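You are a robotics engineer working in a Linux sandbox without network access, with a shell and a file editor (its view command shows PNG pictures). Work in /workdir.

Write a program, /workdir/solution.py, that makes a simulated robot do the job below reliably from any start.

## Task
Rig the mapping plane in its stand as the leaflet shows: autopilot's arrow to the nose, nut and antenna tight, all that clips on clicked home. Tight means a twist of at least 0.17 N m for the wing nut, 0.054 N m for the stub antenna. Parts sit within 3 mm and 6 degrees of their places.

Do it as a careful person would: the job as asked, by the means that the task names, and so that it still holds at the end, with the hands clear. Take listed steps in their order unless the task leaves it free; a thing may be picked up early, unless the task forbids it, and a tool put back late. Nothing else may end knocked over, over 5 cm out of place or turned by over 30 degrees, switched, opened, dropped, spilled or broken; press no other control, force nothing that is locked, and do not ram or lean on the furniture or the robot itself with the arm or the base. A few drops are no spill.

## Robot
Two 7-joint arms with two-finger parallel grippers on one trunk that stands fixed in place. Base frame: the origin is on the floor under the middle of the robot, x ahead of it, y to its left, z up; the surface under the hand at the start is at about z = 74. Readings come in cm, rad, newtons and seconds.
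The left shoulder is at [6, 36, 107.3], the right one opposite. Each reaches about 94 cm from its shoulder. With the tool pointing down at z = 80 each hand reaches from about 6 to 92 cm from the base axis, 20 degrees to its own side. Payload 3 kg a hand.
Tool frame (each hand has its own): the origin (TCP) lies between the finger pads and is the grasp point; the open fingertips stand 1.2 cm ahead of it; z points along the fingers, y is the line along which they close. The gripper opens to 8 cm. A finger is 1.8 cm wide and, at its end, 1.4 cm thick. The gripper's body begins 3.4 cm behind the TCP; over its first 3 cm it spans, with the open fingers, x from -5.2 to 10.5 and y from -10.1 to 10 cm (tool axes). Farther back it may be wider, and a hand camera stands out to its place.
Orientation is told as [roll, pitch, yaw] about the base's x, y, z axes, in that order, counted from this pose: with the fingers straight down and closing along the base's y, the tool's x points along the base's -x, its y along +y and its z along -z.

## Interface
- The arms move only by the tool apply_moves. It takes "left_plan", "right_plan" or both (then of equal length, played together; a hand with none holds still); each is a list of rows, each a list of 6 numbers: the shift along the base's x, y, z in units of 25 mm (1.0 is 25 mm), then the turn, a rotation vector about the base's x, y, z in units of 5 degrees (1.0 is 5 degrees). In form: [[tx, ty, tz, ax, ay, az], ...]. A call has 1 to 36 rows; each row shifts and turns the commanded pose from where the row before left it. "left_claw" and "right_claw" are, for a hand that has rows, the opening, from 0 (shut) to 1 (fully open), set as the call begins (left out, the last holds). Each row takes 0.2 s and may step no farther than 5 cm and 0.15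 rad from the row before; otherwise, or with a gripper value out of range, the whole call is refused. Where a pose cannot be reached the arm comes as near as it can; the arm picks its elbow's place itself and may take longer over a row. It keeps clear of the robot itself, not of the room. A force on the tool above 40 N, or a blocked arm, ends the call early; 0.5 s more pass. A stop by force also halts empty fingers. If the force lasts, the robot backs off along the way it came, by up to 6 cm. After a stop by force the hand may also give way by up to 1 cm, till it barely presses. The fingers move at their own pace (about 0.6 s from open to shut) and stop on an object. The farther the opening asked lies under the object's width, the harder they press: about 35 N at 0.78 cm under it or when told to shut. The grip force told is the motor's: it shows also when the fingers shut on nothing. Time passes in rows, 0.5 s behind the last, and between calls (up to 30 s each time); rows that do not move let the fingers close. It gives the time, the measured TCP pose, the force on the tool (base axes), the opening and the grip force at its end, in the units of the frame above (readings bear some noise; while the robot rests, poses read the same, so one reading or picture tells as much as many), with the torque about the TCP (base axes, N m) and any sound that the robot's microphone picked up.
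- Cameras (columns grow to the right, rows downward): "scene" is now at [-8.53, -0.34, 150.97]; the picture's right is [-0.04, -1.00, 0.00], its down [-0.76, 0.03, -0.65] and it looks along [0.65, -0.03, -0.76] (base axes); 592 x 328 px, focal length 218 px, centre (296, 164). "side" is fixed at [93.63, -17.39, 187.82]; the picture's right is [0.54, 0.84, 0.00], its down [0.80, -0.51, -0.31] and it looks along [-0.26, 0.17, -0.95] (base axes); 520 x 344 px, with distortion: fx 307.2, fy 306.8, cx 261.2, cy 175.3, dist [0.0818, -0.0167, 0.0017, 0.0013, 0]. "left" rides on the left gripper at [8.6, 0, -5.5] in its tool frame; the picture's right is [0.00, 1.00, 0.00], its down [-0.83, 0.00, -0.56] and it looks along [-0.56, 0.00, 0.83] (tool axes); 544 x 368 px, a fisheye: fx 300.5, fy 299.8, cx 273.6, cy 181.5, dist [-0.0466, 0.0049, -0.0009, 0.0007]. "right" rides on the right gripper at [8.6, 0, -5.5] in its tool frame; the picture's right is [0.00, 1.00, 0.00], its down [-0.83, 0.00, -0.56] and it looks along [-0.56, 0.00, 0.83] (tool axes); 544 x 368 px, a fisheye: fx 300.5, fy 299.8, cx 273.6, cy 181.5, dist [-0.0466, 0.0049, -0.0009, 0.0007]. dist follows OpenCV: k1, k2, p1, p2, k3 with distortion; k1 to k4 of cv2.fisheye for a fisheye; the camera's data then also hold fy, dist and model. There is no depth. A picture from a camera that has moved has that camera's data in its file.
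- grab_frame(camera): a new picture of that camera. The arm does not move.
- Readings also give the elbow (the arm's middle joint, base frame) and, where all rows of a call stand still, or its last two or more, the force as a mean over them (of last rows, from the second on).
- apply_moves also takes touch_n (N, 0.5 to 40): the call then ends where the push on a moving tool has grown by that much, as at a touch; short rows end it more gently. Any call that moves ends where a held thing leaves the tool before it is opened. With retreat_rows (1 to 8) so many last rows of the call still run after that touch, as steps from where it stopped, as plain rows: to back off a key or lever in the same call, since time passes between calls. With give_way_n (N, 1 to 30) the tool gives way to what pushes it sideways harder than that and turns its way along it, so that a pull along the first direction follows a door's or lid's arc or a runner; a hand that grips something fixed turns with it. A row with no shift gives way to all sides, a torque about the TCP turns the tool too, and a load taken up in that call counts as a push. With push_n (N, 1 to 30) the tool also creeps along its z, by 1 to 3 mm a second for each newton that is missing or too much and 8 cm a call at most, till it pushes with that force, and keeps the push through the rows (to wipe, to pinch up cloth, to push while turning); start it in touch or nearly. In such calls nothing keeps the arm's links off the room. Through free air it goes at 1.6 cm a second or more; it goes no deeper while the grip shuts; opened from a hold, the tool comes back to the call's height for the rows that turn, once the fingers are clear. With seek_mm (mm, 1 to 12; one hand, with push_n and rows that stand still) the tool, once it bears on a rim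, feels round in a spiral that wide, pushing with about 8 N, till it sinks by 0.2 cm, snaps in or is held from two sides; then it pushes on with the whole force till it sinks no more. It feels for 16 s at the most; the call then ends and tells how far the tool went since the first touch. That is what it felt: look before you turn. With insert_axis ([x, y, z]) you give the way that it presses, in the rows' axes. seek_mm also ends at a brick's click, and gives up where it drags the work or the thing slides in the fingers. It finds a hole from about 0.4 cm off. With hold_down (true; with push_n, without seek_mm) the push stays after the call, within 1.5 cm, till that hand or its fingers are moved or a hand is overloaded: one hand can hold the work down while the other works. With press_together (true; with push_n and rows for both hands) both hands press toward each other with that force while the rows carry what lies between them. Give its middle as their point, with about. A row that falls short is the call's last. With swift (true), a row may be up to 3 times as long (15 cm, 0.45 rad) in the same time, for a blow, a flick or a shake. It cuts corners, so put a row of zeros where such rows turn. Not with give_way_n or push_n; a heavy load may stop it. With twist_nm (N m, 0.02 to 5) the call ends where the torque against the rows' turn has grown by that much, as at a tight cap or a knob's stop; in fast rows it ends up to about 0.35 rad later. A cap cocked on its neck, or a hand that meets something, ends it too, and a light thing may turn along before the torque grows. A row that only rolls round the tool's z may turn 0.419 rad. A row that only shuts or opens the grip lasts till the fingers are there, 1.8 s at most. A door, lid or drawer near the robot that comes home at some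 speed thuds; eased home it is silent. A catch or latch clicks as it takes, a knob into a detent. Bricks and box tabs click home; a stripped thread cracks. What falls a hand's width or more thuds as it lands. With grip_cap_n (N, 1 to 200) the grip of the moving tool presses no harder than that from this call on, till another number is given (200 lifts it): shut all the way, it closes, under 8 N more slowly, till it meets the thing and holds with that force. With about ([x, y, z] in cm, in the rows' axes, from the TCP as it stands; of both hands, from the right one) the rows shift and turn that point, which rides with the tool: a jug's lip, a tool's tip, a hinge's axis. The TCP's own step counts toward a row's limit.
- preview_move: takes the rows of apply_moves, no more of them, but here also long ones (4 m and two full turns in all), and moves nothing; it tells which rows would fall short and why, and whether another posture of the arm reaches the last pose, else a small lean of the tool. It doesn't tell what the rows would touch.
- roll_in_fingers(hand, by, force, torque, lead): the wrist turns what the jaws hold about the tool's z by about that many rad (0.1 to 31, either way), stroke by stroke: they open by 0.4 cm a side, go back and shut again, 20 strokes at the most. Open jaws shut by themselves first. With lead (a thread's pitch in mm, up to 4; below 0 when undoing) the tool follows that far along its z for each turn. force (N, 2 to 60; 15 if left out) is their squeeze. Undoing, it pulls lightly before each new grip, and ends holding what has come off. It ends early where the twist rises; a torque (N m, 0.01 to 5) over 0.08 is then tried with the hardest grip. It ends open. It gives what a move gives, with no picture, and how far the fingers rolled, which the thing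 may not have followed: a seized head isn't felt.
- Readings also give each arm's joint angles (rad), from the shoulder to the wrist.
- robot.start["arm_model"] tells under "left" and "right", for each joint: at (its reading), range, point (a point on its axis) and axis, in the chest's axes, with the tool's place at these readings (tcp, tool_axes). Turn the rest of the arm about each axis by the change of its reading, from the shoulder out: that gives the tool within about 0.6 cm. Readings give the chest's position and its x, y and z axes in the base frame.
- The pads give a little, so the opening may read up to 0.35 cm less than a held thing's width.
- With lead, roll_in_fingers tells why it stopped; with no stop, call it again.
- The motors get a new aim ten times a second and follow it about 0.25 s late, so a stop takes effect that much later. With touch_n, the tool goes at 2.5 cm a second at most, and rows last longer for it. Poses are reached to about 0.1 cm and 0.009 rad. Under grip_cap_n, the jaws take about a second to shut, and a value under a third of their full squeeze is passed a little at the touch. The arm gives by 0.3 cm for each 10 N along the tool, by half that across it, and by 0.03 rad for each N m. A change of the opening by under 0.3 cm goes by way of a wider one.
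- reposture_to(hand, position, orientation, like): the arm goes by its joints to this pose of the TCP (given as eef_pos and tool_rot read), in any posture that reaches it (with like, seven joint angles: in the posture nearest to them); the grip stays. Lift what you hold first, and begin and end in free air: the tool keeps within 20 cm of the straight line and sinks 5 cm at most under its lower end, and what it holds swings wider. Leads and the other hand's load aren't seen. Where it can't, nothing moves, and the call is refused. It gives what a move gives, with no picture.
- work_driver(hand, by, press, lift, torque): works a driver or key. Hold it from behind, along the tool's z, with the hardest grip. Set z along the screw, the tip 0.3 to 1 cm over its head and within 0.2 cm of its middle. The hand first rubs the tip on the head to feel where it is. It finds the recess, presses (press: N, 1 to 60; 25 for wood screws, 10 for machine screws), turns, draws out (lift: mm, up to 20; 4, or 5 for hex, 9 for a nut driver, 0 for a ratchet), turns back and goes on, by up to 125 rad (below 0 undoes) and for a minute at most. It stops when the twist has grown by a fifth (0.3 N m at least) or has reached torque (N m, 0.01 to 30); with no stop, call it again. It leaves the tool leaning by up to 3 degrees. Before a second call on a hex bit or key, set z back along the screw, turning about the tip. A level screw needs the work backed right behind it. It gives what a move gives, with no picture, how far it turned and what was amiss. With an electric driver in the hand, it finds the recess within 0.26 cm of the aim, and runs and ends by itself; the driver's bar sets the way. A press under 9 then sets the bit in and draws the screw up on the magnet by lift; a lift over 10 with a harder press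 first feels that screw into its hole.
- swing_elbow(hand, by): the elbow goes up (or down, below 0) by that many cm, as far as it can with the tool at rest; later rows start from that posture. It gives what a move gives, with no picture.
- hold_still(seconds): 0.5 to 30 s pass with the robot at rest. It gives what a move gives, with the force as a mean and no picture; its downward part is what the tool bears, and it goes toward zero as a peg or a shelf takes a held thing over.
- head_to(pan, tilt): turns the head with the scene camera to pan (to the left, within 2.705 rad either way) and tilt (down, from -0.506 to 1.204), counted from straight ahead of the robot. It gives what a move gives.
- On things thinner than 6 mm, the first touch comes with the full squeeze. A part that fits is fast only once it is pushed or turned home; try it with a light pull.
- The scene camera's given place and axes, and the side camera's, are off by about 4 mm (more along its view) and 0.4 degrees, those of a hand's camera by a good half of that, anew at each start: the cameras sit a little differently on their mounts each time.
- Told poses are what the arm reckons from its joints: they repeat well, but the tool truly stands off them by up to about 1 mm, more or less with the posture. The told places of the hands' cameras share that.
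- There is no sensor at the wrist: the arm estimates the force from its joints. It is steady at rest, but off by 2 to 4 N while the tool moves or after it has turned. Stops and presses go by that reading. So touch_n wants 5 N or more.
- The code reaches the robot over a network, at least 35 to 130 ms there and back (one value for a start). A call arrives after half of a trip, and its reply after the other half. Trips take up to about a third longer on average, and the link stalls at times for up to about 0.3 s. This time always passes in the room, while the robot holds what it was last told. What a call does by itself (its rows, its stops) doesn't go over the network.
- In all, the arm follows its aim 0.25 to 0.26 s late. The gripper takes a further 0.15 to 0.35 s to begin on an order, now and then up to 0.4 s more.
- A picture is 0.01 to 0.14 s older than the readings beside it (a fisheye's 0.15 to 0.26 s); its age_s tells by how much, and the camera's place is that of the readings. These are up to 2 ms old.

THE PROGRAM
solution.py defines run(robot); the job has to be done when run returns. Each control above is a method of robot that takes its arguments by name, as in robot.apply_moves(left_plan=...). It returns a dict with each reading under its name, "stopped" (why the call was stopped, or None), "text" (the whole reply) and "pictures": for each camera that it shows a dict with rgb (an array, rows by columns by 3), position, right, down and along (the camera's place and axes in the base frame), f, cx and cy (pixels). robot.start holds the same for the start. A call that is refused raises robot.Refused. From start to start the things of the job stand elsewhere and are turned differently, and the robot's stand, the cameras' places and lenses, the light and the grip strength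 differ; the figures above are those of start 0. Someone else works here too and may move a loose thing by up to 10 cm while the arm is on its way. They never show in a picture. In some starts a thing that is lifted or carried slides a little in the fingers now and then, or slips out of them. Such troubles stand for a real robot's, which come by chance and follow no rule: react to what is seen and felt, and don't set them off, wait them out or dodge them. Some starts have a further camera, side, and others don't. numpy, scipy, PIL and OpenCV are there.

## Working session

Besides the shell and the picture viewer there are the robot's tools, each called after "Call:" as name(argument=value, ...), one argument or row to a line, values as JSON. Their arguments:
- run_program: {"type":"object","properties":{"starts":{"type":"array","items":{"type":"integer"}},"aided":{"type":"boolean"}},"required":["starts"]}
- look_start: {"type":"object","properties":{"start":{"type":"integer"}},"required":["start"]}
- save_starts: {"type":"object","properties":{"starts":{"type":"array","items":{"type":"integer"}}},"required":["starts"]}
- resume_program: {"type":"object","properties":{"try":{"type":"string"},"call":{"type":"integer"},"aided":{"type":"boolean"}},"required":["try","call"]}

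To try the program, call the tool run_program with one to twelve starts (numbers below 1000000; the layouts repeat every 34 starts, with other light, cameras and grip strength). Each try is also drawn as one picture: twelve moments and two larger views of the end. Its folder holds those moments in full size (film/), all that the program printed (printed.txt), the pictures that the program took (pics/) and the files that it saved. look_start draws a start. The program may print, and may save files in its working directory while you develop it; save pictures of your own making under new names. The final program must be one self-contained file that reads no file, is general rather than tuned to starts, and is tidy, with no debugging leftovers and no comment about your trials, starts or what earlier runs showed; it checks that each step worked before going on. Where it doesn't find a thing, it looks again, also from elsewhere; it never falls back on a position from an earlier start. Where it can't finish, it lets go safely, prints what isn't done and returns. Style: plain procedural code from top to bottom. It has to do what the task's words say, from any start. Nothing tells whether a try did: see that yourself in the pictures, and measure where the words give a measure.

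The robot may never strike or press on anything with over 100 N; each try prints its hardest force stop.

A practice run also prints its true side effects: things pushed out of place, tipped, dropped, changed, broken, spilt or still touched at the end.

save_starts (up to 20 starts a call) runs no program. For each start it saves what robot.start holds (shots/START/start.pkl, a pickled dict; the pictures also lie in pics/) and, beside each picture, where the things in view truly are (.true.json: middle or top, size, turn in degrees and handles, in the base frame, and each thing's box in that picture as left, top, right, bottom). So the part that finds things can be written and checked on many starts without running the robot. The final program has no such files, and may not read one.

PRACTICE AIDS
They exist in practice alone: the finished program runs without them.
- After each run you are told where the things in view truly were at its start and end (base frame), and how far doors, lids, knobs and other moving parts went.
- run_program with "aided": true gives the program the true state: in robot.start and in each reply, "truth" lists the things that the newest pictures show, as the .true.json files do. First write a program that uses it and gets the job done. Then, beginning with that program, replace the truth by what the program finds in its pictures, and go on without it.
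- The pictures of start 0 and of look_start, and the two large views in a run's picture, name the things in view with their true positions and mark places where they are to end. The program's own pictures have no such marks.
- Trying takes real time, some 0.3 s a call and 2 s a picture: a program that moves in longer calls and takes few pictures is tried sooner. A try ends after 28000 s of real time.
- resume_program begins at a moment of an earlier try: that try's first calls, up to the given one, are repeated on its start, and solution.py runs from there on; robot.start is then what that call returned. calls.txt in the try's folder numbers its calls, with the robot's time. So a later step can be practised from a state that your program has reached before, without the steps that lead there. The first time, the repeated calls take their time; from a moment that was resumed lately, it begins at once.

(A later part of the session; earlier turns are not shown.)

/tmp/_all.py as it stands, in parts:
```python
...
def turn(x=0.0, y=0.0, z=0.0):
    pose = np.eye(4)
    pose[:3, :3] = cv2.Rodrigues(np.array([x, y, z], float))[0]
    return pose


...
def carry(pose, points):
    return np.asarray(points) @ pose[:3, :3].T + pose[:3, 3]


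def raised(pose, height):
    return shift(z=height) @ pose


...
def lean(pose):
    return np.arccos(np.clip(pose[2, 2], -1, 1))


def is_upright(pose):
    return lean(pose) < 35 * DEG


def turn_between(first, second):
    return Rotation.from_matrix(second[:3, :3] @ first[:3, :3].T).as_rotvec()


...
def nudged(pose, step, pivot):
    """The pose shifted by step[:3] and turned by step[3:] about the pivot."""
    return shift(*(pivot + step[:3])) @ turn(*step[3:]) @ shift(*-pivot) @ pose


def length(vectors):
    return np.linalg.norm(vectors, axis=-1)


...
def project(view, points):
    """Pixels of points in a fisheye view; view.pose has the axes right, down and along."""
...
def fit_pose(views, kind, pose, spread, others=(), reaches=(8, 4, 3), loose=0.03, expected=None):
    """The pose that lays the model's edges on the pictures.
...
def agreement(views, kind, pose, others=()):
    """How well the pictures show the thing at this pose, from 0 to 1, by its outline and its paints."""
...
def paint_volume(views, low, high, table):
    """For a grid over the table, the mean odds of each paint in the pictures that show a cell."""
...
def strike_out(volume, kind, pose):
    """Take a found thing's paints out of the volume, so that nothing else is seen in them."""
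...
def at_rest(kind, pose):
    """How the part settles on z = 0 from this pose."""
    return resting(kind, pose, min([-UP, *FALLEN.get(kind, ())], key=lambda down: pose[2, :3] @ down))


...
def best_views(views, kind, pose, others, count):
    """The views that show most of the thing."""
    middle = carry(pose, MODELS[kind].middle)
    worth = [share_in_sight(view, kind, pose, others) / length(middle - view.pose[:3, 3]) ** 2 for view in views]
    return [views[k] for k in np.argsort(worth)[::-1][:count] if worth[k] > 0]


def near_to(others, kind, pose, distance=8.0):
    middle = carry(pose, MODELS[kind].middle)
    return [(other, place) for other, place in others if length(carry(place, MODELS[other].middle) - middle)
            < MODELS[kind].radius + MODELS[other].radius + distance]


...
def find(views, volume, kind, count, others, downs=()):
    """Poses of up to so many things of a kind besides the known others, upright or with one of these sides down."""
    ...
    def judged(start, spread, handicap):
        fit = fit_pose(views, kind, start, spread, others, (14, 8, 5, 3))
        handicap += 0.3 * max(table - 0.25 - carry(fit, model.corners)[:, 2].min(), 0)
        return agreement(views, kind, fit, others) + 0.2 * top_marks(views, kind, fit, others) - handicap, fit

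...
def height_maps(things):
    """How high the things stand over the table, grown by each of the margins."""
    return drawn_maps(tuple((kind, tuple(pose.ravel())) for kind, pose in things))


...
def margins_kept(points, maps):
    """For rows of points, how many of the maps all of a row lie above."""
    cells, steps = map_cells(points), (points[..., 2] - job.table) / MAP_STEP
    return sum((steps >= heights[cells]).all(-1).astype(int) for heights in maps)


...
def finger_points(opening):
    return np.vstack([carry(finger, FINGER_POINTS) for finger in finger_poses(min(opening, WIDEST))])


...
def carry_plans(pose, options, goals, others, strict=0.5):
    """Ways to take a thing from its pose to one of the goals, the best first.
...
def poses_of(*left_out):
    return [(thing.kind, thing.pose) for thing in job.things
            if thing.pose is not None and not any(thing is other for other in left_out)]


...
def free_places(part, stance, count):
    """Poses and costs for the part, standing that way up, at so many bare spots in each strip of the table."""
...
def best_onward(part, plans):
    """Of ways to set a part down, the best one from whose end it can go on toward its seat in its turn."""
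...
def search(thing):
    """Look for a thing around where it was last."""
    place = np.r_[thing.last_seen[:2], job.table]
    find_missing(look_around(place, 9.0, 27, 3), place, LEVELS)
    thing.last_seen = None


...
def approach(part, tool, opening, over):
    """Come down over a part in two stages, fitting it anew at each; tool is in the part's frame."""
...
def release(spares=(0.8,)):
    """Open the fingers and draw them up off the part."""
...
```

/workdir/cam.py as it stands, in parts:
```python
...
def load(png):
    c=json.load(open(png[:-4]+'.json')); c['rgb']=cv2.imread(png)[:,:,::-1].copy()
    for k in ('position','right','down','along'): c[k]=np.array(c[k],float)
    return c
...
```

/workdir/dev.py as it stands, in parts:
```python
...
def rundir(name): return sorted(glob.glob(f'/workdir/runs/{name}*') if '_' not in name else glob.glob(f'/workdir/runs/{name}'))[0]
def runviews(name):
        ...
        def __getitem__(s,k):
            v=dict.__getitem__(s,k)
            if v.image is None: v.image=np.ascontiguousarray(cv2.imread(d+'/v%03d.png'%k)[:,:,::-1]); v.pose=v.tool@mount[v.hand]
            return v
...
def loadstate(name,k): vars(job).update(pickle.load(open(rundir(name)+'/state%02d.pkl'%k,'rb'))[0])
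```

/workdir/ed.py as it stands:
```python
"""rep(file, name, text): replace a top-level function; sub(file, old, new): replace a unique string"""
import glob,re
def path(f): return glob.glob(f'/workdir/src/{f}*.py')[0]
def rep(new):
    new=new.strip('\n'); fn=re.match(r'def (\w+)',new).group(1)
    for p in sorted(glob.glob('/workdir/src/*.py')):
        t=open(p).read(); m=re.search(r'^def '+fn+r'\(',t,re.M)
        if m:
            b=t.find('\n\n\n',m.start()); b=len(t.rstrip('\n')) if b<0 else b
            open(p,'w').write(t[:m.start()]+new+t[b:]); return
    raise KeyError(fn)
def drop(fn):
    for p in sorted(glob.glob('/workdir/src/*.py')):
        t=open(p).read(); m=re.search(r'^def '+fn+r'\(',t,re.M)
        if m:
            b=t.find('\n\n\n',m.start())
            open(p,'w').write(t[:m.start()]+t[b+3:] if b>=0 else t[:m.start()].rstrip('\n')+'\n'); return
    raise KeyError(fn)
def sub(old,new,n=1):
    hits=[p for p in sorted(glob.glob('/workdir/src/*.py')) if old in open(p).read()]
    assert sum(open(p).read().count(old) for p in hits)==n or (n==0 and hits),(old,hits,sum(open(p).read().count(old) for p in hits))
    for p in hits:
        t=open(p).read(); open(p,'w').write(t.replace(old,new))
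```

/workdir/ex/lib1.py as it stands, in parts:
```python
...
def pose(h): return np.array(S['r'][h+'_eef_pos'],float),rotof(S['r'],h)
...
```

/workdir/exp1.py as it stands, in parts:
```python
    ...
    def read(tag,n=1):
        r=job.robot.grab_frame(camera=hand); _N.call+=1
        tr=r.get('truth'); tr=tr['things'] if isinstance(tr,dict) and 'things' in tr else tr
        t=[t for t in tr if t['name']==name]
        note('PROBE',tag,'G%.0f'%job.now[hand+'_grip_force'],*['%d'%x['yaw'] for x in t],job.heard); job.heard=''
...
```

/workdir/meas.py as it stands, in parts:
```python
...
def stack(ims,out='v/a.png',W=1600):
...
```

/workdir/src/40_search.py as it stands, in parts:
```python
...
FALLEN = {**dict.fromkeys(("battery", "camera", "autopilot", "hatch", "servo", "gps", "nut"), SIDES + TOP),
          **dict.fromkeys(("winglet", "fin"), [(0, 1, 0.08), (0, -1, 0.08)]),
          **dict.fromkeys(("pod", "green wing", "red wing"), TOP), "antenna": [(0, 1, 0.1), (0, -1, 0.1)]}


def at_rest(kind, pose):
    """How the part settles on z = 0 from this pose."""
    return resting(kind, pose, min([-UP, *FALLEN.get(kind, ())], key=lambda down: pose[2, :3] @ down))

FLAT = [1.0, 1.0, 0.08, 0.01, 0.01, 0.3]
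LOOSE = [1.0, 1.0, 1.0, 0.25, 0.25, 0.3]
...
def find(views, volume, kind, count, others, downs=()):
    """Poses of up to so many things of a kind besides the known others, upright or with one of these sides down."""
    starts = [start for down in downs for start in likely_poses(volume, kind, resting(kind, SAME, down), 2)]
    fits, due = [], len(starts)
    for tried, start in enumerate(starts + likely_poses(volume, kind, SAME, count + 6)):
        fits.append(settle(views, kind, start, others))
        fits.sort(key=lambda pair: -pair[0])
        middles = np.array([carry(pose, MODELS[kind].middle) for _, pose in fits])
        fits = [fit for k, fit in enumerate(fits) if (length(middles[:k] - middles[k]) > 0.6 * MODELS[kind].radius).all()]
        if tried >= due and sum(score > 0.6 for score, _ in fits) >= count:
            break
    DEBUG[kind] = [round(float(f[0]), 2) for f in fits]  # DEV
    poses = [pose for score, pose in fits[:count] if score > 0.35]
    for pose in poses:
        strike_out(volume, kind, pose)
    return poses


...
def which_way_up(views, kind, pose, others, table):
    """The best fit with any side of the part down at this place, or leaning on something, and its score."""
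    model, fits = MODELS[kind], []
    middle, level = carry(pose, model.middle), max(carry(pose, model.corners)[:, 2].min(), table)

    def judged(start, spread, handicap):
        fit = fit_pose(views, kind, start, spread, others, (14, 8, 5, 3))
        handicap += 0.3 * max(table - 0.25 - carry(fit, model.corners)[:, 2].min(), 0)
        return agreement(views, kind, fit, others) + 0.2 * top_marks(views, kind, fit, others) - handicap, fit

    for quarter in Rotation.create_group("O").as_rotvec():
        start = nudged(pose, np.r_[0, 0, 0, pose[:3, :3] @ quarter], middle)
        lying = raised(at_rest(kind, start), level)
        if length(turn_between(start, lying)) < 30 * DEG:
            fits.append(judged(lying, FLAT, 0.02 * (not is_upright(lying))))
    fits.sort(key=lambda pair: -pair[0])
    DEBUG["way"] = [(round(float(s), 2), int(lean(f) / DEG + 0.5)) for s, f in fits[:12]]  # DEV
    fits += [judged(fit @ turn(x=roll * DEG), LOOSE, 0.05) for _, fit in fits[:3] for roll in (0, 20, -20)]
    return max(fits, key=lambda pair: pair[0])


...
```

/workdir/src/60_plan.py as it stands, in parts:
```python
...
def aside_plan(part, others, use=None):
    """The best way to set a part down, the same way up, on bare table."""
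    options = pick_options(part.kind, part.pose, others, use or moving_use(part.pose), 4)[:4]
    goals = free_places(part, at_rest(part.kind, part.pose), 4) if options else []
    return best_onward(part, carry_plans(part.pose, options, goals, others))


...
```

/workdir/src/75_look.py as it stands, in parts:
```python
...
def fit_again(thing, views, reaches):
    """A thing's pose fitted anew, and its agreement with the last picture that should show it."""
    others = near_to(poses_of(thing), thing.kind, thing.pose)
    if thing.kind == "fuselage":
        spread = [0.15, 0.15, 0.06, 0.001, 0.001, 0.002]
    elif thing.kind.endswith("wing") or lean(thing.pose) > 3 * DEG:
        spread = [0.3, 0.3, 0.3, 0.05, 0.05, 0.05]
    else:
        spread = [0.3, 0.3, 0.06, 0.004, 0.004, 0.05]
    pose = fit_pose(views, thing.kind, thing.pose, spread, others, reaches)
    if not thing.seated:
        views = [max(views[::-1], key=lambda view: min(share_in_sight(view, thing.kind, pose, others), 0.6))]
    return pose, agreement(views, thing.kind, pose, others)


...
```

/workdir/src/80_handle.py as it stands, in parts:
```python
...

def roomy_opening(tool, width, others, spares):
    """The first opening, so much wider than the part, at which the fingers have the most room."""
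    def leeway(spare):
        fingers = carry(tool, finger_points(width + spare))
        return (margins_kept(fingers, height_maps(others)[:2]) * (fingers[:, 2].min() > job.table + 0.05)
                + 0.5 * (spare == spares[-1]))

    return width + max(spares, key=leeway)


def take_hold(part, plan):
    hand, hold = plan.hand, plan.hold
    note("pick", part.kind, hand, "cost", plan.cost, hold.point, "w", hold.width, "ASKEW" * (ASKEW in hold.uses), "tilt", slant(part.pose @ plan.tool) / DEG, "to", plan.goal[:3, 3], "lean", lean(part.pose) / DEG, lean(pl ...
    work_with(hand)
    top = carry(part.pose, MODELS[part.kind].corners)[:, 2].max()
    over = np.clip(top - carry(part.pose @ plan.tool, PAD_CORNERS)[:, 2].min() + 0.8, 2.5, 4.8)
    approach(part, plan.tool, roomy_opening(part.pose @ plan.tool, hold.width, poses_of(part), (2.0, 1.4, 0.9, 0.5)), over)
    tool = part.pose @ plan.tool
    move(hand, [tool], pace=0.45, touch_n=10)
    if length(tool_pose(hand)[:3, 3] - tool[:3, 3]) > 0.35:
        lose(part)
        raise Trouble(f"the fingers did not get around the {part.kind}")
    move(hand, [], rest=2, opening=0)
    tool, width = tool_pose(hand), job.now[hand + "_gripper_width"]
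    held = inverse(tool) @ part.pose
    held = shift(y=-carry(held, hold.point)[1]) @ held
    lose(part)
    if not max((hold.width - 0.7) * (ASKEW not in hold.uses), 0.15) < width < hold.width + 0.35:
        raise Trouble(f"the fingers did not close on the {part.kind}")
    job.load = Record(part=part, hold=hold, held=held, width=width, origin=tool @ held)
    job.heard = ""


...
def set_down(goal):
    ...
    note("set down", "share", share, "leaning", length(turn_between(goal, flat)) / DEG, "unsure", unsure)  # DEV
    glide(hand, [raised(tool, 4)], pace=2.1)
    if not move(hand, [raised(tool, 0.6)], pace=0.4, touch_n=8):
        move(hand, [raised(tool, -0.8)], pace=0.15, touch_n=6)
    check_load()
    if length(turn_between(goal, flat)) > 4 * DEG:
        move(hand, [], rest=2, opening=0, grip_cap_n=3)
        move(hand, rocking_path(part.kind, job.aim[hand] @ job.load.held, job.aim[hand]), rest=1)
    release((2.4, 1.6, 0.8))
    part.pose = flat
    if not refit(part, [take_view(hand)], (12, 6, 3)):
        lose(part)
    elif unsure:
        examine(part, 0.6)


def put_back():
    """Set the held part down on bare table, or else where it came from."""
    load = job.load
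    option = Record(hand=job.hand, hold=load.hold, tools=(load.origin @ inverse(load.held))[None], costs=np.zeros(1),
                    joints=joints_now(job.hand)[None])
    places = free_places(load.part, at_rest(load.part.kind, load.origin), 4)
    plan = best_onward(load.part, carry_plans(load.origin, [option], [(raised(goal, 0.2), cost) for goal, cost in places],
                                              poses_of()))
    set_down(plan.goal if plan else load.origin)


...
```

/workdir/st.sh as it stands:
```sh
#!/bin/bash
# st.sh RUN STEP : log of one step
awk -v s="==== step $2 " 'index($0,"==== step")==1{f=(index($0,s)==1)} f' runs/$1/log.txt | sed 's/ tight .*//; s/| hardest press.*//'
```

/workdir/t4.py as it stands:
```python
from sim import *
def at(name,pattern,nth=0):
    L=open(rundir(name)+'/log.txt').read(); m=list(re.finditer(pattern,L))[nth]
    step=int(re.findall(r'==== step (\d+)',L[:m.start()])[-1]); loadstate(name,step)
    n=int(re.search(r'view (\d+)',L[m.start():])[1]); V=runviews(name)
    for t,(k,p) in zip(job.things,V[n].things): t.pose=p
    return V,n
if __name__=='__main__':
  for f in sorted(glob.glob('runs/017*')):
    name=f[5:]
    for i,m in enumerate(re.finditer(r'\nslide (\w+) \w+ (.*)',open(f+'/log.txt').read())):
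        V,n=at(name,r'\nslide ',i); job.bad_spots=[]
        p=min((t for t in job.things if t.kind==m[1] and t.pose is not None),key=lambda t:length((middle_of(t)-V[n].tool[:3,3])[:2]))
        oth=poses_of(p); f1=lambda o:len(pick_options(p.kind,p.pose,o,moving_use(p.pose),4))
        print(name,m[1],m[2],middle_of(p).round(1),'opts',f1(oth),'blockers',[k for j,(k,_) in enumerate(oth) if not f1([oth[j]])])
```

```bash
cd /workdir && cat > near.py <<'E'
"""near.py RUN x y z [first view]: the closest views that show a point"""
from dev import *
ims=[]
for a in sys.argv[1:]:
    name,x,y,z,first=a.split(','); P=np.array([float(x),float(y),float(z)]); V=runviews(name); c=[]
    for k in V:
        v=dict.__getitem__(V,k)
        if k>=int(first)%(max(V)+1):
            px=project(v,P[None])[0]
            if 50<px[0]<490 and 40<px[1]<250: c.append((length(P-v.pose[:3,3]),k,px))
    c.sort(key=lambda t:t[0]); print(name,[(round(d),k) for d,k,_ in c[:8]],max(V))
    for d,k,px in c[:3]:
        im=V[k].image; x0=int(np.clip(px[0]-80,0,384)); y0=int(np.clip(px[1]-60,0,248))
        ims.append(cv2.resize(gam(im[y0:y0+120,x0:x0+160],.8),None,fx=2,fy=2,interpolation=cv2.INTER_CUBIC))
stack(ims)
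E
python near.py 017_start3,88,-22.7,76.6,-40 017_start4,91.4,53.4,75.3,-40 017_start36,47.8,-28.5,76.4,-40 017_start34,46.1,30.5,77.4,-40; for s in 3 4 36; do ./st.sh 017_start$s 16 | grep -E "^(pick|TROUBLE|examined|looked for fin)" | cut -c1-120 | head -24; echo; done
```

```text
017_start3 [(31, 228), (31, 259), (35, 227), (35, 258)] 262
017_start4 [(34, 207), (39, 208)] 217
017_start36 [(20, 270), (20, 273), (20, 271), (20, 272), (26, 253), (30, 251), (32, 254), (35, 252)] 276
017_start34 [(30, 109), (30, 112), (35, 110)] 132
pick fin right cost 0.28 [0.70 0.00 5.45] w 0.60  tilt 0.26 to [71.53 0.17 82.63] lean 0.31 0.34
TROUBLE test drop
looked for fin 0 (0.24 0.13 0.07) False
looked for fin 0.80 (0.17 0.14 0.01) False
looked for fin 2.20 (0.16 0.10 0.05) False
looked for fin 4.40 (0.13 0.10 0.01) False
looked for fin 6.10 (0.25 0.09 0.09) False
looked for fin 8.40 (0.16 0.08 0.07) False
looked for fin 9.80 (0.18 0.11 0.06) False
looked for fin 0 (0.17 0.14 0.13) False
looked for fin 0 (0.11 0.10 0.06) False
looked for fin 0 (0.19 0.18 0.14) False
looked for fin 0 (0.22 0.16 0.09) False
looked for fin 0 (0.24 0.09 0.08) False
looked for fin 0 (0.16 0.13 0.04) False
looked for fin 0 (0.26 0.20 0.15) False
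looked for fin 0 (0.24 0.23 0.16) False
pick green wing left cost 1.58 [-0.60 9.20 2.25] w 2.30  tilt 24.20 to [52.73 65.37 74.00] lean 3.25 0.00
looked for fin 0 (0.23 0.13 0.07) False
looked for fin 0.80 (0.20 0.14 0.10) False
looked for fin 2.20 (0.16 0.12 0.05) False
looked for fin 4.40 (0.10 0.09 0.08) False
looked for fin 6.10 (0.09 0.08 0.08) False
looked for fin 8.40 (0.09 0.06 0.06) False

pick fin left cost 0.93 [0.70 0.00 5.45] w 0.60  tilt 0.01 to [76.44 0.00 82.87] lean 0.07 0.36
TROUBLE test drop
looked for fin 0 (0.19 0.15 0.10) False
looked for fin 0.80 (0.23 0.12 0.12) False
looked for fin 2.20 (0.21 0.16 0.09) False
looked for fin 4.40 (0.11 0.07 0.06) False
looked for fin 6.10 (0.10 0.09 0.06) False
looked for fin 8.40 (0.05 0.04 0.03) False
looked for fin 9.80 (0.07 0.06 0.05) False
looked for fin 0 (0.09 0.07 0.03) False
looked for fin 0 (0.18 0.16 0.14) False
looked for fin 0 (0.56 0.17 0.07) [41.80 3.41 73.97]
examined fin 0.06 [41.28 2.83 78.06] up [0.00 -0.00 1.00] ((0.06 0) (0.04 0) (0.04 0) (0.02 0) (0.00 94) (0.00 94) (0.00
looked for fin 0 (0.15 0.11 0.07) False
looked for fin 0 (0.16 0.16 0.15) False
looked for fin 0 (0.24 0.16 0.12) False
looked for fin 0 (0.20 0.03 0.00) False
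looked for fin 0 (0.33 0.17 0.13) False
pick green wing left cost -2.07 [-0.60 9.20 2.25] w 2.30  tilt 8.00 to [66.09 47.91 74.00] lean 0.74 0.00
looked for fin 0 (0.18 0.13 0.01) False
looked for fin 0.80 (0.18 0.13 0.04) False
looked for fin 2.20 (0.28 0.23 0.14) False
looked for fin 4.40 (0.33 0.22 0.11) False
looked for fin 6.10 (0.21 0.20 0.10) False

pick fin right cost -0.37 [1.30 0.00 7.05] w 0.60  tilt 8.00 to [47.90 -19.83 74.00] lean 0.02 0.00
pick fin right cost 1.38 [0.70 0.00 5.45] w 0.60  tilt 16.00 to [81.54 -5.00 82.62] lean 0.13 0.33
TROUBLE test drop
looked for fin 0 (0.41 0.17 0.16) [46.81 -1.57 73.95]
examined pod 0.02 [51.64 -1.20 75.67] up [0.00 -0.00 1.00] ((0.02 0) (0.01 0) (0.01 0) (0.00 0) (-0.01 180) (-0.01 180) 
examined fin 0.06 [46.09 -2.46 78.07] up [-0.00 -0.00 1.00] ((0.06 0) (0.04 0) (0.03 0) (0.01 0) (-0.00 95) (-0.00 94) (
looked for fin 0 (0.22 0.16 0.11) False
looked for fin 0 (0.25 0.20 0.19) False
looked for fin 0 (0.19 0.15 0.12) False
looked for fin 0 (0.16 0.14 0.13) False
looked for fin 0 (0.19 0.13 0.10) False
looked for fin 0 (0.24 0.11 0.09) False
looked for fin 0 (0.38 0.17 0.16) [46.42 -24.58 75.01]
examined pod 0.01 [59.43 0.83 75.73] up [-0.00 -0.00 1.00] ((0.01 0) (0.01 0) (0.01 0) (0.01 0) (0.00 180) (-0.01 180) (
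examined fin 0.14 [47.81 -27.94 77.91] up [0.00 -0.01 1.00] ((0.14 1) (0.12 0) (0.06 94) (0.05 94) (0.04 95) (0.04 0) (0
looked for fin 0 (0.28 0.23 0.22) False
pick green wing left cost -2.03 [-0.60 9.20 2.25] w 2.30  tilt 3.42 to [70.47 43.56 74.00] lean 7.56 0.00
looked for fin 0 (0.15 0.15 0.13) False
looked for fin 0.80 (0.16 0.16 0.13) False
looked for fin 2.20 (0.15 0.13 0.13) False
looked for fin 4.40 (0.12 0.09 0.09) False
looked for fin 6.10 (0.11 0.08 0.08) False
looked for fin 8.40 (0.13 0.12 0.10) False
looked for fin 9.80 (0.12 0.09 0.06) False
```

View /workdir/v/a.png

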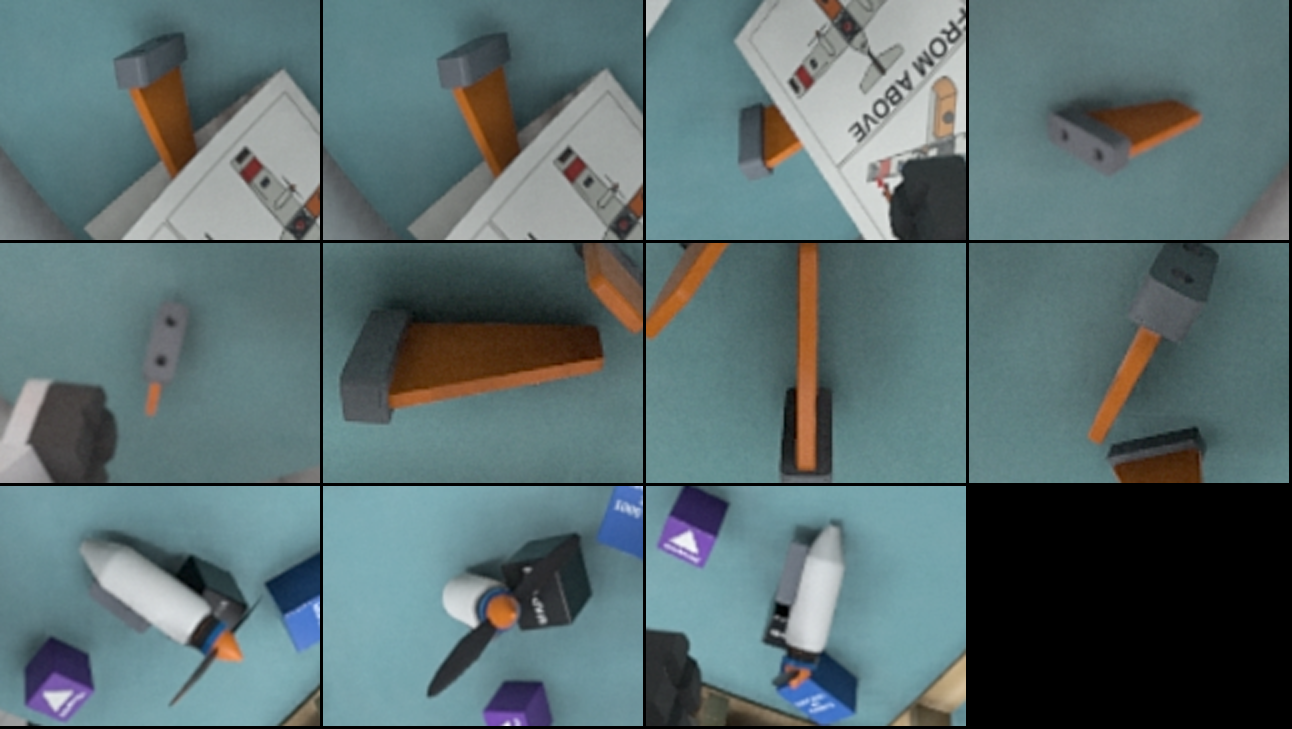

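```bash
cd /workdir && ./st.sh 017_start35 16 | grep -v "view\|claw=1.0\|joints off\|reposture" | cut -c1-150 | sed -n 28,75p; grep -h -B7 "TROUBLE the fingers did not" runs/017_start{0,3,7}/log.txt | grep -v view | cut -c1-150; sed -n 1,119p src/40_search.py
```

```text
in hand red wing wide [0.02 0.00 -0.01] [0.13 0.00 -0.01] 0.83
set down share 1 leaning 0.00 unsure False
  #542 1089s r 3 [64.06 -59.28 80.71] F [-1.0 0.7 1.3] w 2.18 G44
  #543 1091s r 9 touch_n=8 [64.08 -59.32 77.20] F [0.6 -1.2 -0.4] w 2.18 G44
  #544 1093s r 10 touch_n=6 [64.15 -59.29 76.63] F [0.0 0.2 0.5] w 2.18 G44 | row 8 (right): touch
  #545 1095s r 2 grip_cap_n=200 claw=0.37 [64.06 -59.30 76.63] F [0.2 0.6 0.0] w 2.98 G0
  #546 1096s r 5 [64.05 -59.34 83.63] F [-1.8 -0.2 -1.4] w 2.98 G0
refit red wing [-0.20 -0.19 -0.02] [-0.07 0.05 -0.19] 0.87 seen 1.00
pick fin right cost 5.32 [0.00 0.00 1.45] w 4.80  tilt 41.00 to [72.19 -41.92 74.30] lean 94.68 19.45
  #548 1100s r 10 claw=0.66 [62.36 -38.47 87.64] F [-0.3 -1.9 -2.4] w 5.28 G0
refit fin [-0.11 0.01 0.41] [0.17 0.74 0.30] 0.87 seen 1.00
  #550 1101s r 6 [62.20 -38.51 78.58] F [2.0 -0.1 -1.0] w 5.28 G0
refit fin [-0.01 0.01 -0.08] [-0.15 -1.47 -0.00] 0.83 seen 1.00
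  #552 1104s r 6 touch_n=10 [62.25 -38.48 75.98] F [0.4 0.7 -0.5] w 5.28 G0
  #553 1105s r 2 claw=0.0 [62.23 -38.47 75.97] F [0.4 0.5 0.3] w 4.73 G44
  #554 1106s r 3 [62.21 -38.46 78.94] F [1.0 -0.2 -1.0] w 4.73 G43
  #555 1113s r 28 [72.16 -42.21 86.09] F [-0.1 -5.7 -3.6] w 0.00 G32 | heard: thud row 28 (right): the held thing left the tool; the commanded pose is
TROUBLE stopped in row 28 (right hand): the held thing left the tool; the commanded pose is now the measured one
  #556 1115s r 2 grip_cap_n=200 claw=0.07 [72.16 -42.21 86.09] F [0.0 -5.6 -3.5] w 0.60 G0
  #557 1116s r 2 [72.17 -42.17 90.00] F [1.7 -6.7 -3.6] w 0.60 G0
looked for fin 0 (0.81 0.14) [63.05 -40.10 75.03]
  #570 1151s r 2 [59.14 -39.49 87.38] F [-3.3 1.5 1.5] w 8.00 G0
examined fin 0.75 [59.49 -42.03 74.72] up [-0.01 1.00 -0.08] ((0.75 95) (0.20 95) (0.13 94) (0.10 94) (0.06 94) (0.06 94) (0.05 0) (0.04 94) (0.04 0) 
pick fin right cost 7.11 [0.00 0.00 1.45] w 4.80  tilt 24.01 to [72.20 -42.03 74.30] lean 94.71 19.45
  #577 1166s r 13 claw=0.66 [61.51 -40.74 87.61] F [-1.2 -4.1 0.8] w 5.30 G0
refit fin [-0.35 -0.11 0.44] [-1.03 -1.03 -0.00] 0.72 seen 0.74
  #580 1169s r 6 [61.21 -40.87 78.61] F [-2.1 -1.9 0.0] w 5.30 G0
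refit fin [0.17 0.10 -0.40] [-1.32 1.26 -0.50] 0.77 seen 1.00
  #582 1171s r 7 touch_n=10 [61.23 -40.78 77.56] F [-0.2 -0.4 1.4] w 5.30 G0 | row 5 (right): touch
TROUBLE the fingers did not get around the fin
  #583 1172s r 2 grip_cap_n=200 claw=0.74 [61.19 -40.81 77.59] F [1.4 0.0 1.0] w 5.90 G0
  #584 1174s r 7 [61.21 -40.79 90.07] F [0.6 -1.2 -0.2] w 5.90 G0
looked for fin 0 (0.84 0.09) [62.98 -40.09 75.08]
  #594 1206s r 2 [58.93 -39.42 87.55] F [-1.3 3.4 2.3] w 8.00 G0
mended [-0.29 -0.11 0.13] [-0.40 -0.29 0.13]
  #595 1207s r 1 [58.91 -39.41 87.53] F [-1.1 3.0 2.4] w 8.00 G0
  #596 1208s r 2 [59.23 -39.40 87.38] F [-1.4 3.0 1.4] w 8.00 G0
examined fin 0.76 [59.49 -42.03 74.74] up [-0.02 1.00 -0.08] ((0.76 95) (0.19 95) (0.13 94) (0.08 94) (0.08 94) (0.06 94) (0.04 0) (0.04 94) (0.03 0) 
pick fin right cost 10.07 [0.00 0.00 1.45] w 4.80  tilt 24.02 to [72.20 -42.03 74.31] lean 94.68 19.45
  #603 1222s r 13 claw=0.66 [61.59 -40.79 87.64] F [0.8 -0.4 1.9] w 5.30 G0
refit fin [-0.30 -0.16 0.35] [-1.89 0.15 -0.25] 0.72 seen 0.72
  #606 1226s r 6 [61.29 -40.88 78.66] F [0.4 -1.0 0.5] w 5.30 G0
refit fin [0.14 0.12 -0.35] [-0.87 0.20 -0.37] 0.74 seen 1.00
  #608 1228s r 7 touch_n=10 [61.31 -40.83 77.35] F [1.5 1.3 0.0] w 5.30 G0 | row 6 (right): touch
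TROUBLE the fingers did not get around the fin
  #609 1229s r 2 grip_cap_n=200 claw=0.74 [61.34 -40.86 77.35] F [1.3 0.2 2.5] w 5.90 G0
  #610 1231s r 7 [61.32 -40.77 89.95] F [0.7 0.7 -1.1] w 5.90 G0
looked for fin 0 (0.85 0.09) [62.99 -40.11 75.08]
  #184 358s l reposture_to [45.93 41.06 88.25] F [2.0 -5.9 0.8] w 3.69 G0
refit gps [-0.17 -0.20 -0.04] [0.46 0.18 0.27] 0.42 seen 1.00
  #186 359s l 6 [45.70 40.86 79.81] F [2.4 -7.0 2.0] w 3.69 G0
refit gps [0.16 -0.02 -0.09] [-0.15 -1.91 0.78] 0.22 seen 1.00
  #188 361s l 8 touch_n=10 [45.78 40.85 78.92] F [0.2 0.2 0.8] w 3.69 G0 | row 4 (left): touch
TROUBLE the fingers did not get around the gps
--
refit winglet [0.15 0.22 0.44] [-2.63 -1.84 -0.15] 0.84 seen 0.79
  #359 754s l 6 [67.71 -15.96 78.62] F [-1.3 -0.8 1.0] w 4.71 G0
refit winglet [-0.02 0.02 -0.02] [0.33 0.07 -0.52] 0.24 seen 1.00
  #361 756s l 6 touch_n=10 [67.71 -15.95 76.15] F [0.2 0.1 0.9] w 4.71 G0
  #362 758s l 2 claw=0.0 [67.76 -15.95 76.19] F [-0.8 1.6 -0.3] w 0.00 G22
TROUBLE the fingers did not close on the winglet
--
  #158 303s l 19 claw=0.38 [67.55 42.07 87.59] F [0.2 -2.3 -0.1] w 3.04 G0
refit nut [-0.02 -0.07 -0.28] [-0.84 -1.85 -0.01] 0.94 seen 1.00
  #160 305s l 6 [67.48 42.10 77.76] F [-0.9 -2.3 -2.1] w 3.04 G0
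refit nut [-0.01 0.02 -0.33] [-0.28 -1.89 -0.39] 0.95 seen 1.00
  #162 307s l 7 touch_n=10 [67.58 42.06 75.53] F [-0.4 1.8 2.1] w 3.04 G0 | row 7 (left): touch
TROUBLE the fingers did not get around the nut


def agreement(views, kind, pose, others=()):
    """How well the pictures show the thing at this pose, from 0 to 1, by its outline and its paints."""
    model = MODELS[kind]
    picks = model.skin_picks
    drawn, outline = 0.0, 1.5
    painted, counted = np.zeros(len(PAINTS)), np.zeros(len(PAINTS))
    for view in views:
        cue = edge_cues(view, kind, pose, others, 3)
        if not cue:
            continue
        slack = 1.0 + 0.04 * length(cue.pull)[:, None]
        match = (cue.strength * (0.4 + 0.6 * cue.own) * np.exp(-0.5 * (cue.offsets / slack) ** 2)).max(1)
        drawn += (cue.weight * np.minimum(1.5 * match, 1))[cue.outline].sum()
        outline += cue.weight[cue.outline].sum()
        eye = carry(inverse(pose), view.pose[:3, 3])
        rays = eye - model.skin[picks]
        seen = picks[(rays * model.skin_normals[picks]).sum(1) > 0.25 * length(rays)]
        seen = seen[~hidden_by(model, SAME, model.skin[seen], eye, -0.012)]
        seen = seen[in_sight(view, carry(pose, model.skin[seen]), others)]
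        if len(seen):
            paints = model.skin_colours[seen]
            rgb = sample(view.image, project(view, carry(pose, model.skin[seen])))
            painted += np.bincount(paints, likeness(view, rgb, paints), len(PAINTS))
            counted += np.bincount(paints, minlength=len(PAINTS))
    shares = np.sqrt(counted + 1e-9)
    return drawn / outline * (painted / shares).sum() / shares.sum()


# ---------------------------------------------------------------- finding things by their paints

CELL, LAYER, LAYERS = 0.4, 0.7, 13


def paint_volume(views, low, high, table):
    """For a grid over the table, the mean odds of each paint in the pictures that show a cell."""
    xs, ys = (np.arange(low[k], high[k], CELL, dtype=np.float32) for k in (0, 1))
    points = np.stack(np.meshgrid(xs, ys, np.float32(table), indexing="ij"), -1)[:, :, 0]
    sums = np.zeros((LAYERS, len(xs), len(ys), len(PAINTS) + 1), np.uint16)
    for view in views:
        odds = paint_odds(view, cv2.resize(view.image, None, fx=0.5, fy=0.5, interpolation=cv2.INTER_AREA))
        odds = np.dstack([odds, np.ones_like(odds[..., 0])])
        free = np.ones(odds.shape[:2], np.uint8)
        for finger in view.fingers:
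            for _, corners in SHAPES["finger"][0]:
                outline = project(view, carry(view.tool @ finger, corners)) / 2
                cv2.fillConvexPoly(free, cv2.convexHull(outline.round().astype(np.int32)), 0)
        odds *= free[..., None]
        for layer in range(LAYERS):
            points[..., 2] = table + layer * LAYER
            pixels = project(view, points)
            rays = points - view.pose[:3, 3].astype(np.float32)
            weight = 1500 * in_picture(view, pixels, 8) * (rays[..., 2] ** 2 / (rays * rays).sum(-1)) ** 1.5
            sums[layer] += (sample(odds, pixels / 2 - 0.25) * weight[..., None]).astype(np.uint16)
    odds = np.array([(255.0 * layer[..., :-1] / (layer[..., -1:] + 30.0)).astype(np.uint8) for layer in sums])
    bare = cv2.morphologyEx((odds[0, ..., TEAL] > 160).astype(np.uint8), cv2.MORPH_OPEN, np.ones((5, 5), np.uint8))
    top = np.zeros_like(bare)
    if bare.any():
        cv2.fillConvexPoly(top, cv2.convexHull(cv2.findNonZero(bare)), 1)
    return Record(odds=np.ascontiguousarray(odds.transpose(3, 0, 1, 2)), corner=np.array([*low, table]), top=top)


def stencil(kind, stance):
    """Points just inside the thing that show their paint, and points beside it that must not."""
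    if kind == "leaflet":
        sheet = box((1, 3), np.linspace(-20.3, 20.3, 20), [0])
        table = np.vstack([box([-1], np.linspace(-20, 20, 20), [0]), box(range(8), span(21.8), [0])])
        return ((np.vstack([sheet, table]), np.repeat([WHITE, TEAL], [len(sheet), len(table)])),
                (table, np.full(len(table), WHITE)))
    model = MODELS[kind]
    points, normals = carry(stance, model.skin), model.skin_normals @ stance[:3, :3].T
    low = points[:, 2] < LAYER * (LAYERS - 0.5) - 0.2
    picks = np.random.default_rng(0).permutation(np.flatnonzero(low & (normals[:, 2] > -0.3)))[:600]
    picks = picks[~hidden_by(model, stance, points[picks] + 0.1 * normals[picks], 1000 * UP, 0)]
    paints = model.skin_colours[picks]
    beside = (points[picks, None] + ring(0, 0, 0, 0.75, 8)).reshape(-1, 3)
    plan = KDTree(points[thinned(points * [1, 1, 0], 0.2), :2])
    outside = np.flatnonzero(plan.query(beside[:, :2])[0] > 0.68)
    outside = outside[spread_out(beside[outside], 40)]
    groups = [picks[paints == paint] for paint in set(paints)]
    share = 80 / sum(len(group) ** 0.7 for group in groups)
    inside = np.concatenate([group[spread_out(points[group], int(share * len(group) ** 0.7))] for group in groups])
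    return (points[inside] - 0.2 * normals[inside], model.skin_colours[inside]), (beside[outside], paints[outside // 8])


def likely_poses(volume, kind, stance, count):
    """The places and headings at which the thing, resting that way up, best suits the paints seen."""
    groups = stencil(kind, stance)
    middle = groups[0][0].mean(0) * [1, 1, 0]
    radius = length((groups[1][0] - middle)[:, :2]).max()
    pad = int(radius / CELL) + 2
    size = volume.top.shape
    padded = {paint: np.pad(volume.odds[paint], ((0, 0), (pad, pad), (pad, pad)))
              for paint in set(groups[0][1]) | set(groups[1][1])}
    best, headings = np.full(size, -1.0, np.float32), np.zeros(size, np.float32)
    for angle in np.linspace(0, 2 * np.pi, 4 * int(np.clip(2 * radius, 5, 28)), endpoint=False):
        score = np.zeros(size, np.float32)
        for (points, paints), weight in zip(groups, (1.0, -0.6)):
            cells = np.round(carry(turn(z=angle), points - middle) / [CELL, CELL, LAYER]).astype(int) + [pad, pad, 0]
            total = np.zeros(size, np.uint16)
            for (i, j, layer), paint in zip(cells, paints):
                total += padded[paint][max(layer, 0), i:i + size[0], j:j + size[1]]
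            score += total * np.float32(weight / 255 / len(points))
        headings[score > best] = angle
        best = np.maximum(best, score)
    poses, best = [], best * volume.top
    while len(poses) < count and best.max() > 0.12:
        i, j = np.unravel_index(best.argmax(), size)
        poses.append(shift(*volume.corner + [i * CELL, j * CELL, 0]) @ turn(z=headings[i, j])
                     @ shift(*-middle) @ stance)
        cv2.circle(best, (int(j), int(i)), int(np.clip(0.5 * radius, 1.5, 3.0) / CELL), -1.0, -1)
    return poses


def strike_out(volume, kind, pose):
    """Take a found thing's paints out of the volume, so that nothing else is seen in them."""
    model = MODELS[kind]
    cells = np.round((carry(pose, model.skin) - volume.corner)[:, :2] / CELL).astype(int)
```

```bash
cd /workdir && grep -n "def is_upright" -A3 src/*.py; grep -n "def lean" -A3 src/*.py; python - <<'E'
from ed import *
rep('''
def roomy_opening(tool, width, others, spares):
    """The first opening, so much wider than the part, at which the fingers have the most room."""
    def leeway(spare):
        fingers = carry(tool, finger_points(width + spare))
        return max(margins_kept(fingers, height_maps(others)[:3]) * (fingers[:, 2].min() > job.table + 0.05),
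                   0.5 * (spare == spares[-1]))

    return width + max(spares, key=leeway)
''')
sub("approach(part, plan.tool, roomy_opening(part.pose @ plan.tool, hold.width, poses_of(part), (2.0, 1.4, 0.9, 0.5)), over)",
    "approach(part, plan.tool, roomy_opening(part.pose @ plan.tool, hold.width, poses_of(part), (1.4, 0.9, 0.5)), over)")
sub("release((2.4, 1.6, 0.8))","release((1.6, 0.8))")
sub('''elif thing.kind.endswith("wing") or lean(thing.pose) > 3 * DEG:''','''elif thing.kind.endswith("wing") or is_propped(thing.kind, thing.pose):''')
sub('''          **dict.fromkeys(("winglet", "fin"), [(0, 1, 0.08), (0, -1, 0.08)]),
          **dict.fromkeys(("pod", "green wing", "red wing"), TOP), "antenna": [(0, 1, 0.1), (0, -1, 0.1)]}''',
'''          **dict.fromkeys(("pod", "green wing", "red wing"), TOP),
          "winglet": [(0, 1, 0.08), (0, -1, 0.08), (0.99, 0, -0.143), (-0.852, 0, 0.523)],
          "fin": [(0, 1, 0.08), (0, -1, 0.08), (1, 0, -0.049), (-0.913, 0, 0.408)],
          "antenna": [(0, 1, 0.1), (0, -1, 0.1)]}
ANY_SIDE = [down for down in itertools.product((-1, 0, 1), repeat=3) if any(down)]''')
sub('''FLAT = [1.0, 1.0, 0.08''','''def is_propped(kind, pose):
    """Whether the part leans on something."""
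    return length(turn_between(pose, at_rest(kind, pose))) > 3 * DEG


FLAT = [1.0, 1.0, 0.08''')
rep('''
def settle(views, kind, pose, others, spread=FLAT):
    """The best fit from a rough pose, with the poses that look like it tried too, and its agreement."""
    others = near_to(others, kind, pose)
    views = best_views(views, kind, pose, others, 4)
    if kind.endswith("wing"):
        starts = [raised(pose, 1.0) @ turn(y=tilt * DEG) for tilt in (0, -16, 16)] + [pose]
        fits = [fit_pose(views, kind, start, LOOSE, others, (14, 10, 6, 3)) for start in starts]
    elif spread is LOOSE:
        fits = [fit_pose(views, kind, pose, LOOSE, others, (14, 10, 6, 3))]
    else:
        first = fit_pose(views, kind, pose, FLAT, others, (8, 5, 3))
        pivot = first[:3, 3] if is_upright(first) else carry(first, MODELS[kind].middle)
        starts = [nudged(first, np.r_[0, 0, 0, 0, 0, angle * DEG], pivot) for angle in LOOK_ALIKE.get(kind, ())]
        fits = [first] + [fit_pose(views, kind, start, FLAT, others, (8, 5, 3)) for start in starts]
    return max(((agreement(views, kind, fit, others), fit) for fit in fits), key=lambda pair: pair[0])
''')
sub("fits.append(settle(views, kind, start, others))","fits.append(settle(views, kind, start, others, LOOSE if downs is ANY_SIDE else FLAT))")
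sub("if length(turn_between(start, lying)) < 30 * DEG:","if length(turn_between(start, lying)) < 36 * DEG:")
sub('''    fits += [judged(fit @ turn(x=roll * DEG), LOOSE, 0.05) for _, fit in fits[:3] for roll in (0, 20, -20)]''',
'''    starts = [pose] + [fit for _, fit in fits[:3]]
    fits += [judged(start @ turn(x=roll * DEG), LOOSE, 0.05) for start in starts for roll in (0, 20, -20)]''')
sub('''    goals = free_places(part, at_rest(part.kind, part.pose), 4) if options else []''','''    goals = free_places(part, raised(at_rest(part.kind, part.pose), 0.2), 4) if options else []''')
sub('''    places = free_places(load.part, at_rest(load.part.kind, load.origin), 4)
    plan = best_onward(load.part, carry_plans(load.origin, [option], [(raised(goal, 0.2), cost) for goal, cost in places],
                                              poses_of()))''','''    places = free_places(load.part, raised(at_rest(load.part.kind, load.origin), 0.2), 4)
    plan = best_onward(load.part, carry_plans(load.origin, [option], places, poses_of()))''')
E
cat > t5.py <<'E'
from t4 import *
ims=[]
for a in sys.argv[1:]:
    name,step,kind,nth=a.split(',')
    L=open(rundir(name)+'/log.txt').read(); i0=L.index('==== step %s '%step)
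    m=list(re.finditer('TROUBLE',L[i0:]))[int(nth)]; n=int(re.search(r'view (\d+)',L[i0+m.start():])[1])
    loadstate(name,int(step)); V=runviews(name); views=[V[n+k] for k in range(3)]
    for t,(k,p) in zip(job.things,V[n].things): t.pose=p
    place=np.mean([v.pose[:3,3] for v in views],0)
    for downs in (FALLEN.get(kind,()),ANY_SIDE):
        t=time.time(); volume=paint_volume(views,place[:2]-30,place[:2]+30,job.table)
        for k,p in poses_of(): strike_out(volume,k,p)
        P=find(views,volume,kind,1,poses_of(),downs)
        print(a,len(downs),DEBUG[kind][:3],[(carry(p,MODELS[kind].middle).round(1),p[2,:3].round(2)) for p in P],'%.0fs'%(time.time()-t))
E
timeout 580 python t5.py 017_start3,16,fin,0 017_start4,16,fin,0 017_start36,16,fin,0 017_start34,11,pod,0 017_start34,11,pod,1 017_start36,11,pod,0 017_start1,12,pod,0 017_start32,11,pod,0 017_start32,11,pod,1 017_start0,4,gps,0 017_start2,4,gps,0 017_start4,4,gps,0 017_start32,4,gps,0
```

```text
src/10_geom.py:45:def is_upright(pose):
src/10_geom.py-46-    return lean(pose) < 35 * DEG
src/10_geom.py-47-
src/10_geom.py-48-
src/10_geom.py:41:def lean(pose):
src/10_geom.py-42-    return np.arccos(np.clip(pose[2, 2], -1, 1))
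src/10_geom.py-43-
src/10_geom.py-44-
017_start3,16,fin,0 4 [0.79] [(array([ 87.9, -22.8,  76.5]), array([-1.  , -0.  ,  0.07]))] 1s
017_start3,16,fin,0 26 [0.81, 0.31, 0.17] [(array([ 87.9, -22.8,  76.7]), array([-0.99, -0.  ,  0.1 ]))] 2s
017_start4,16,fin,0 4 [0.67, 0.19, 0.15] [(array([91.3, 53.4, 75.3]), array([ 0.91, -0.  , -0.41]))] 1s
017_start4,16,fin,0 26 [0.67, 0.26, 0.23] [(array([91.3, 53.4, 75.3]), array([ 0.92, -0.  , -0.4 ]))] 3s
017_start36,16,fin,0 4 [0.71, 0.0] [(array([ 47.7, -28.4,  76.4]), array([-1.  ,  0.  ,  0.05]))] 1s
017_start36,16,fin,0 26 [0.8, 0.71, 0.2] [(array([49.3, -1.5, 76.6]), array([ 0.04,  0.64, -0.77]))] 3s
017_start34,11,pod,0 1 [0.12, 0.11, 0.1] [] 0sTraceback (most recent call last):
  File "/workdir/t5.py", line 13, in <module>
    P=find(views,volume,kind,1,poses_of(),downs)
  File "/tmp/_all.py", line 789, in find
    starts = [start for down in downs for start in likely_poses(volume, kind, resting(kind, SAME, down), 2)]
                                                   ~~~~~~~~~~~~^^^^^^^^^^^^^^^^^^^^^^^^^^^^^^^^^^^^^^^^^^^^
  File "/tmp/_all.py", line 696, in likely_poses
    total += padded[paint][max(layer, 0), i:i + size[0], j:j + size[1]]
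ValueError: operands could not be broadcast together with shapes (150,150) (0,150) (150,150) 
```

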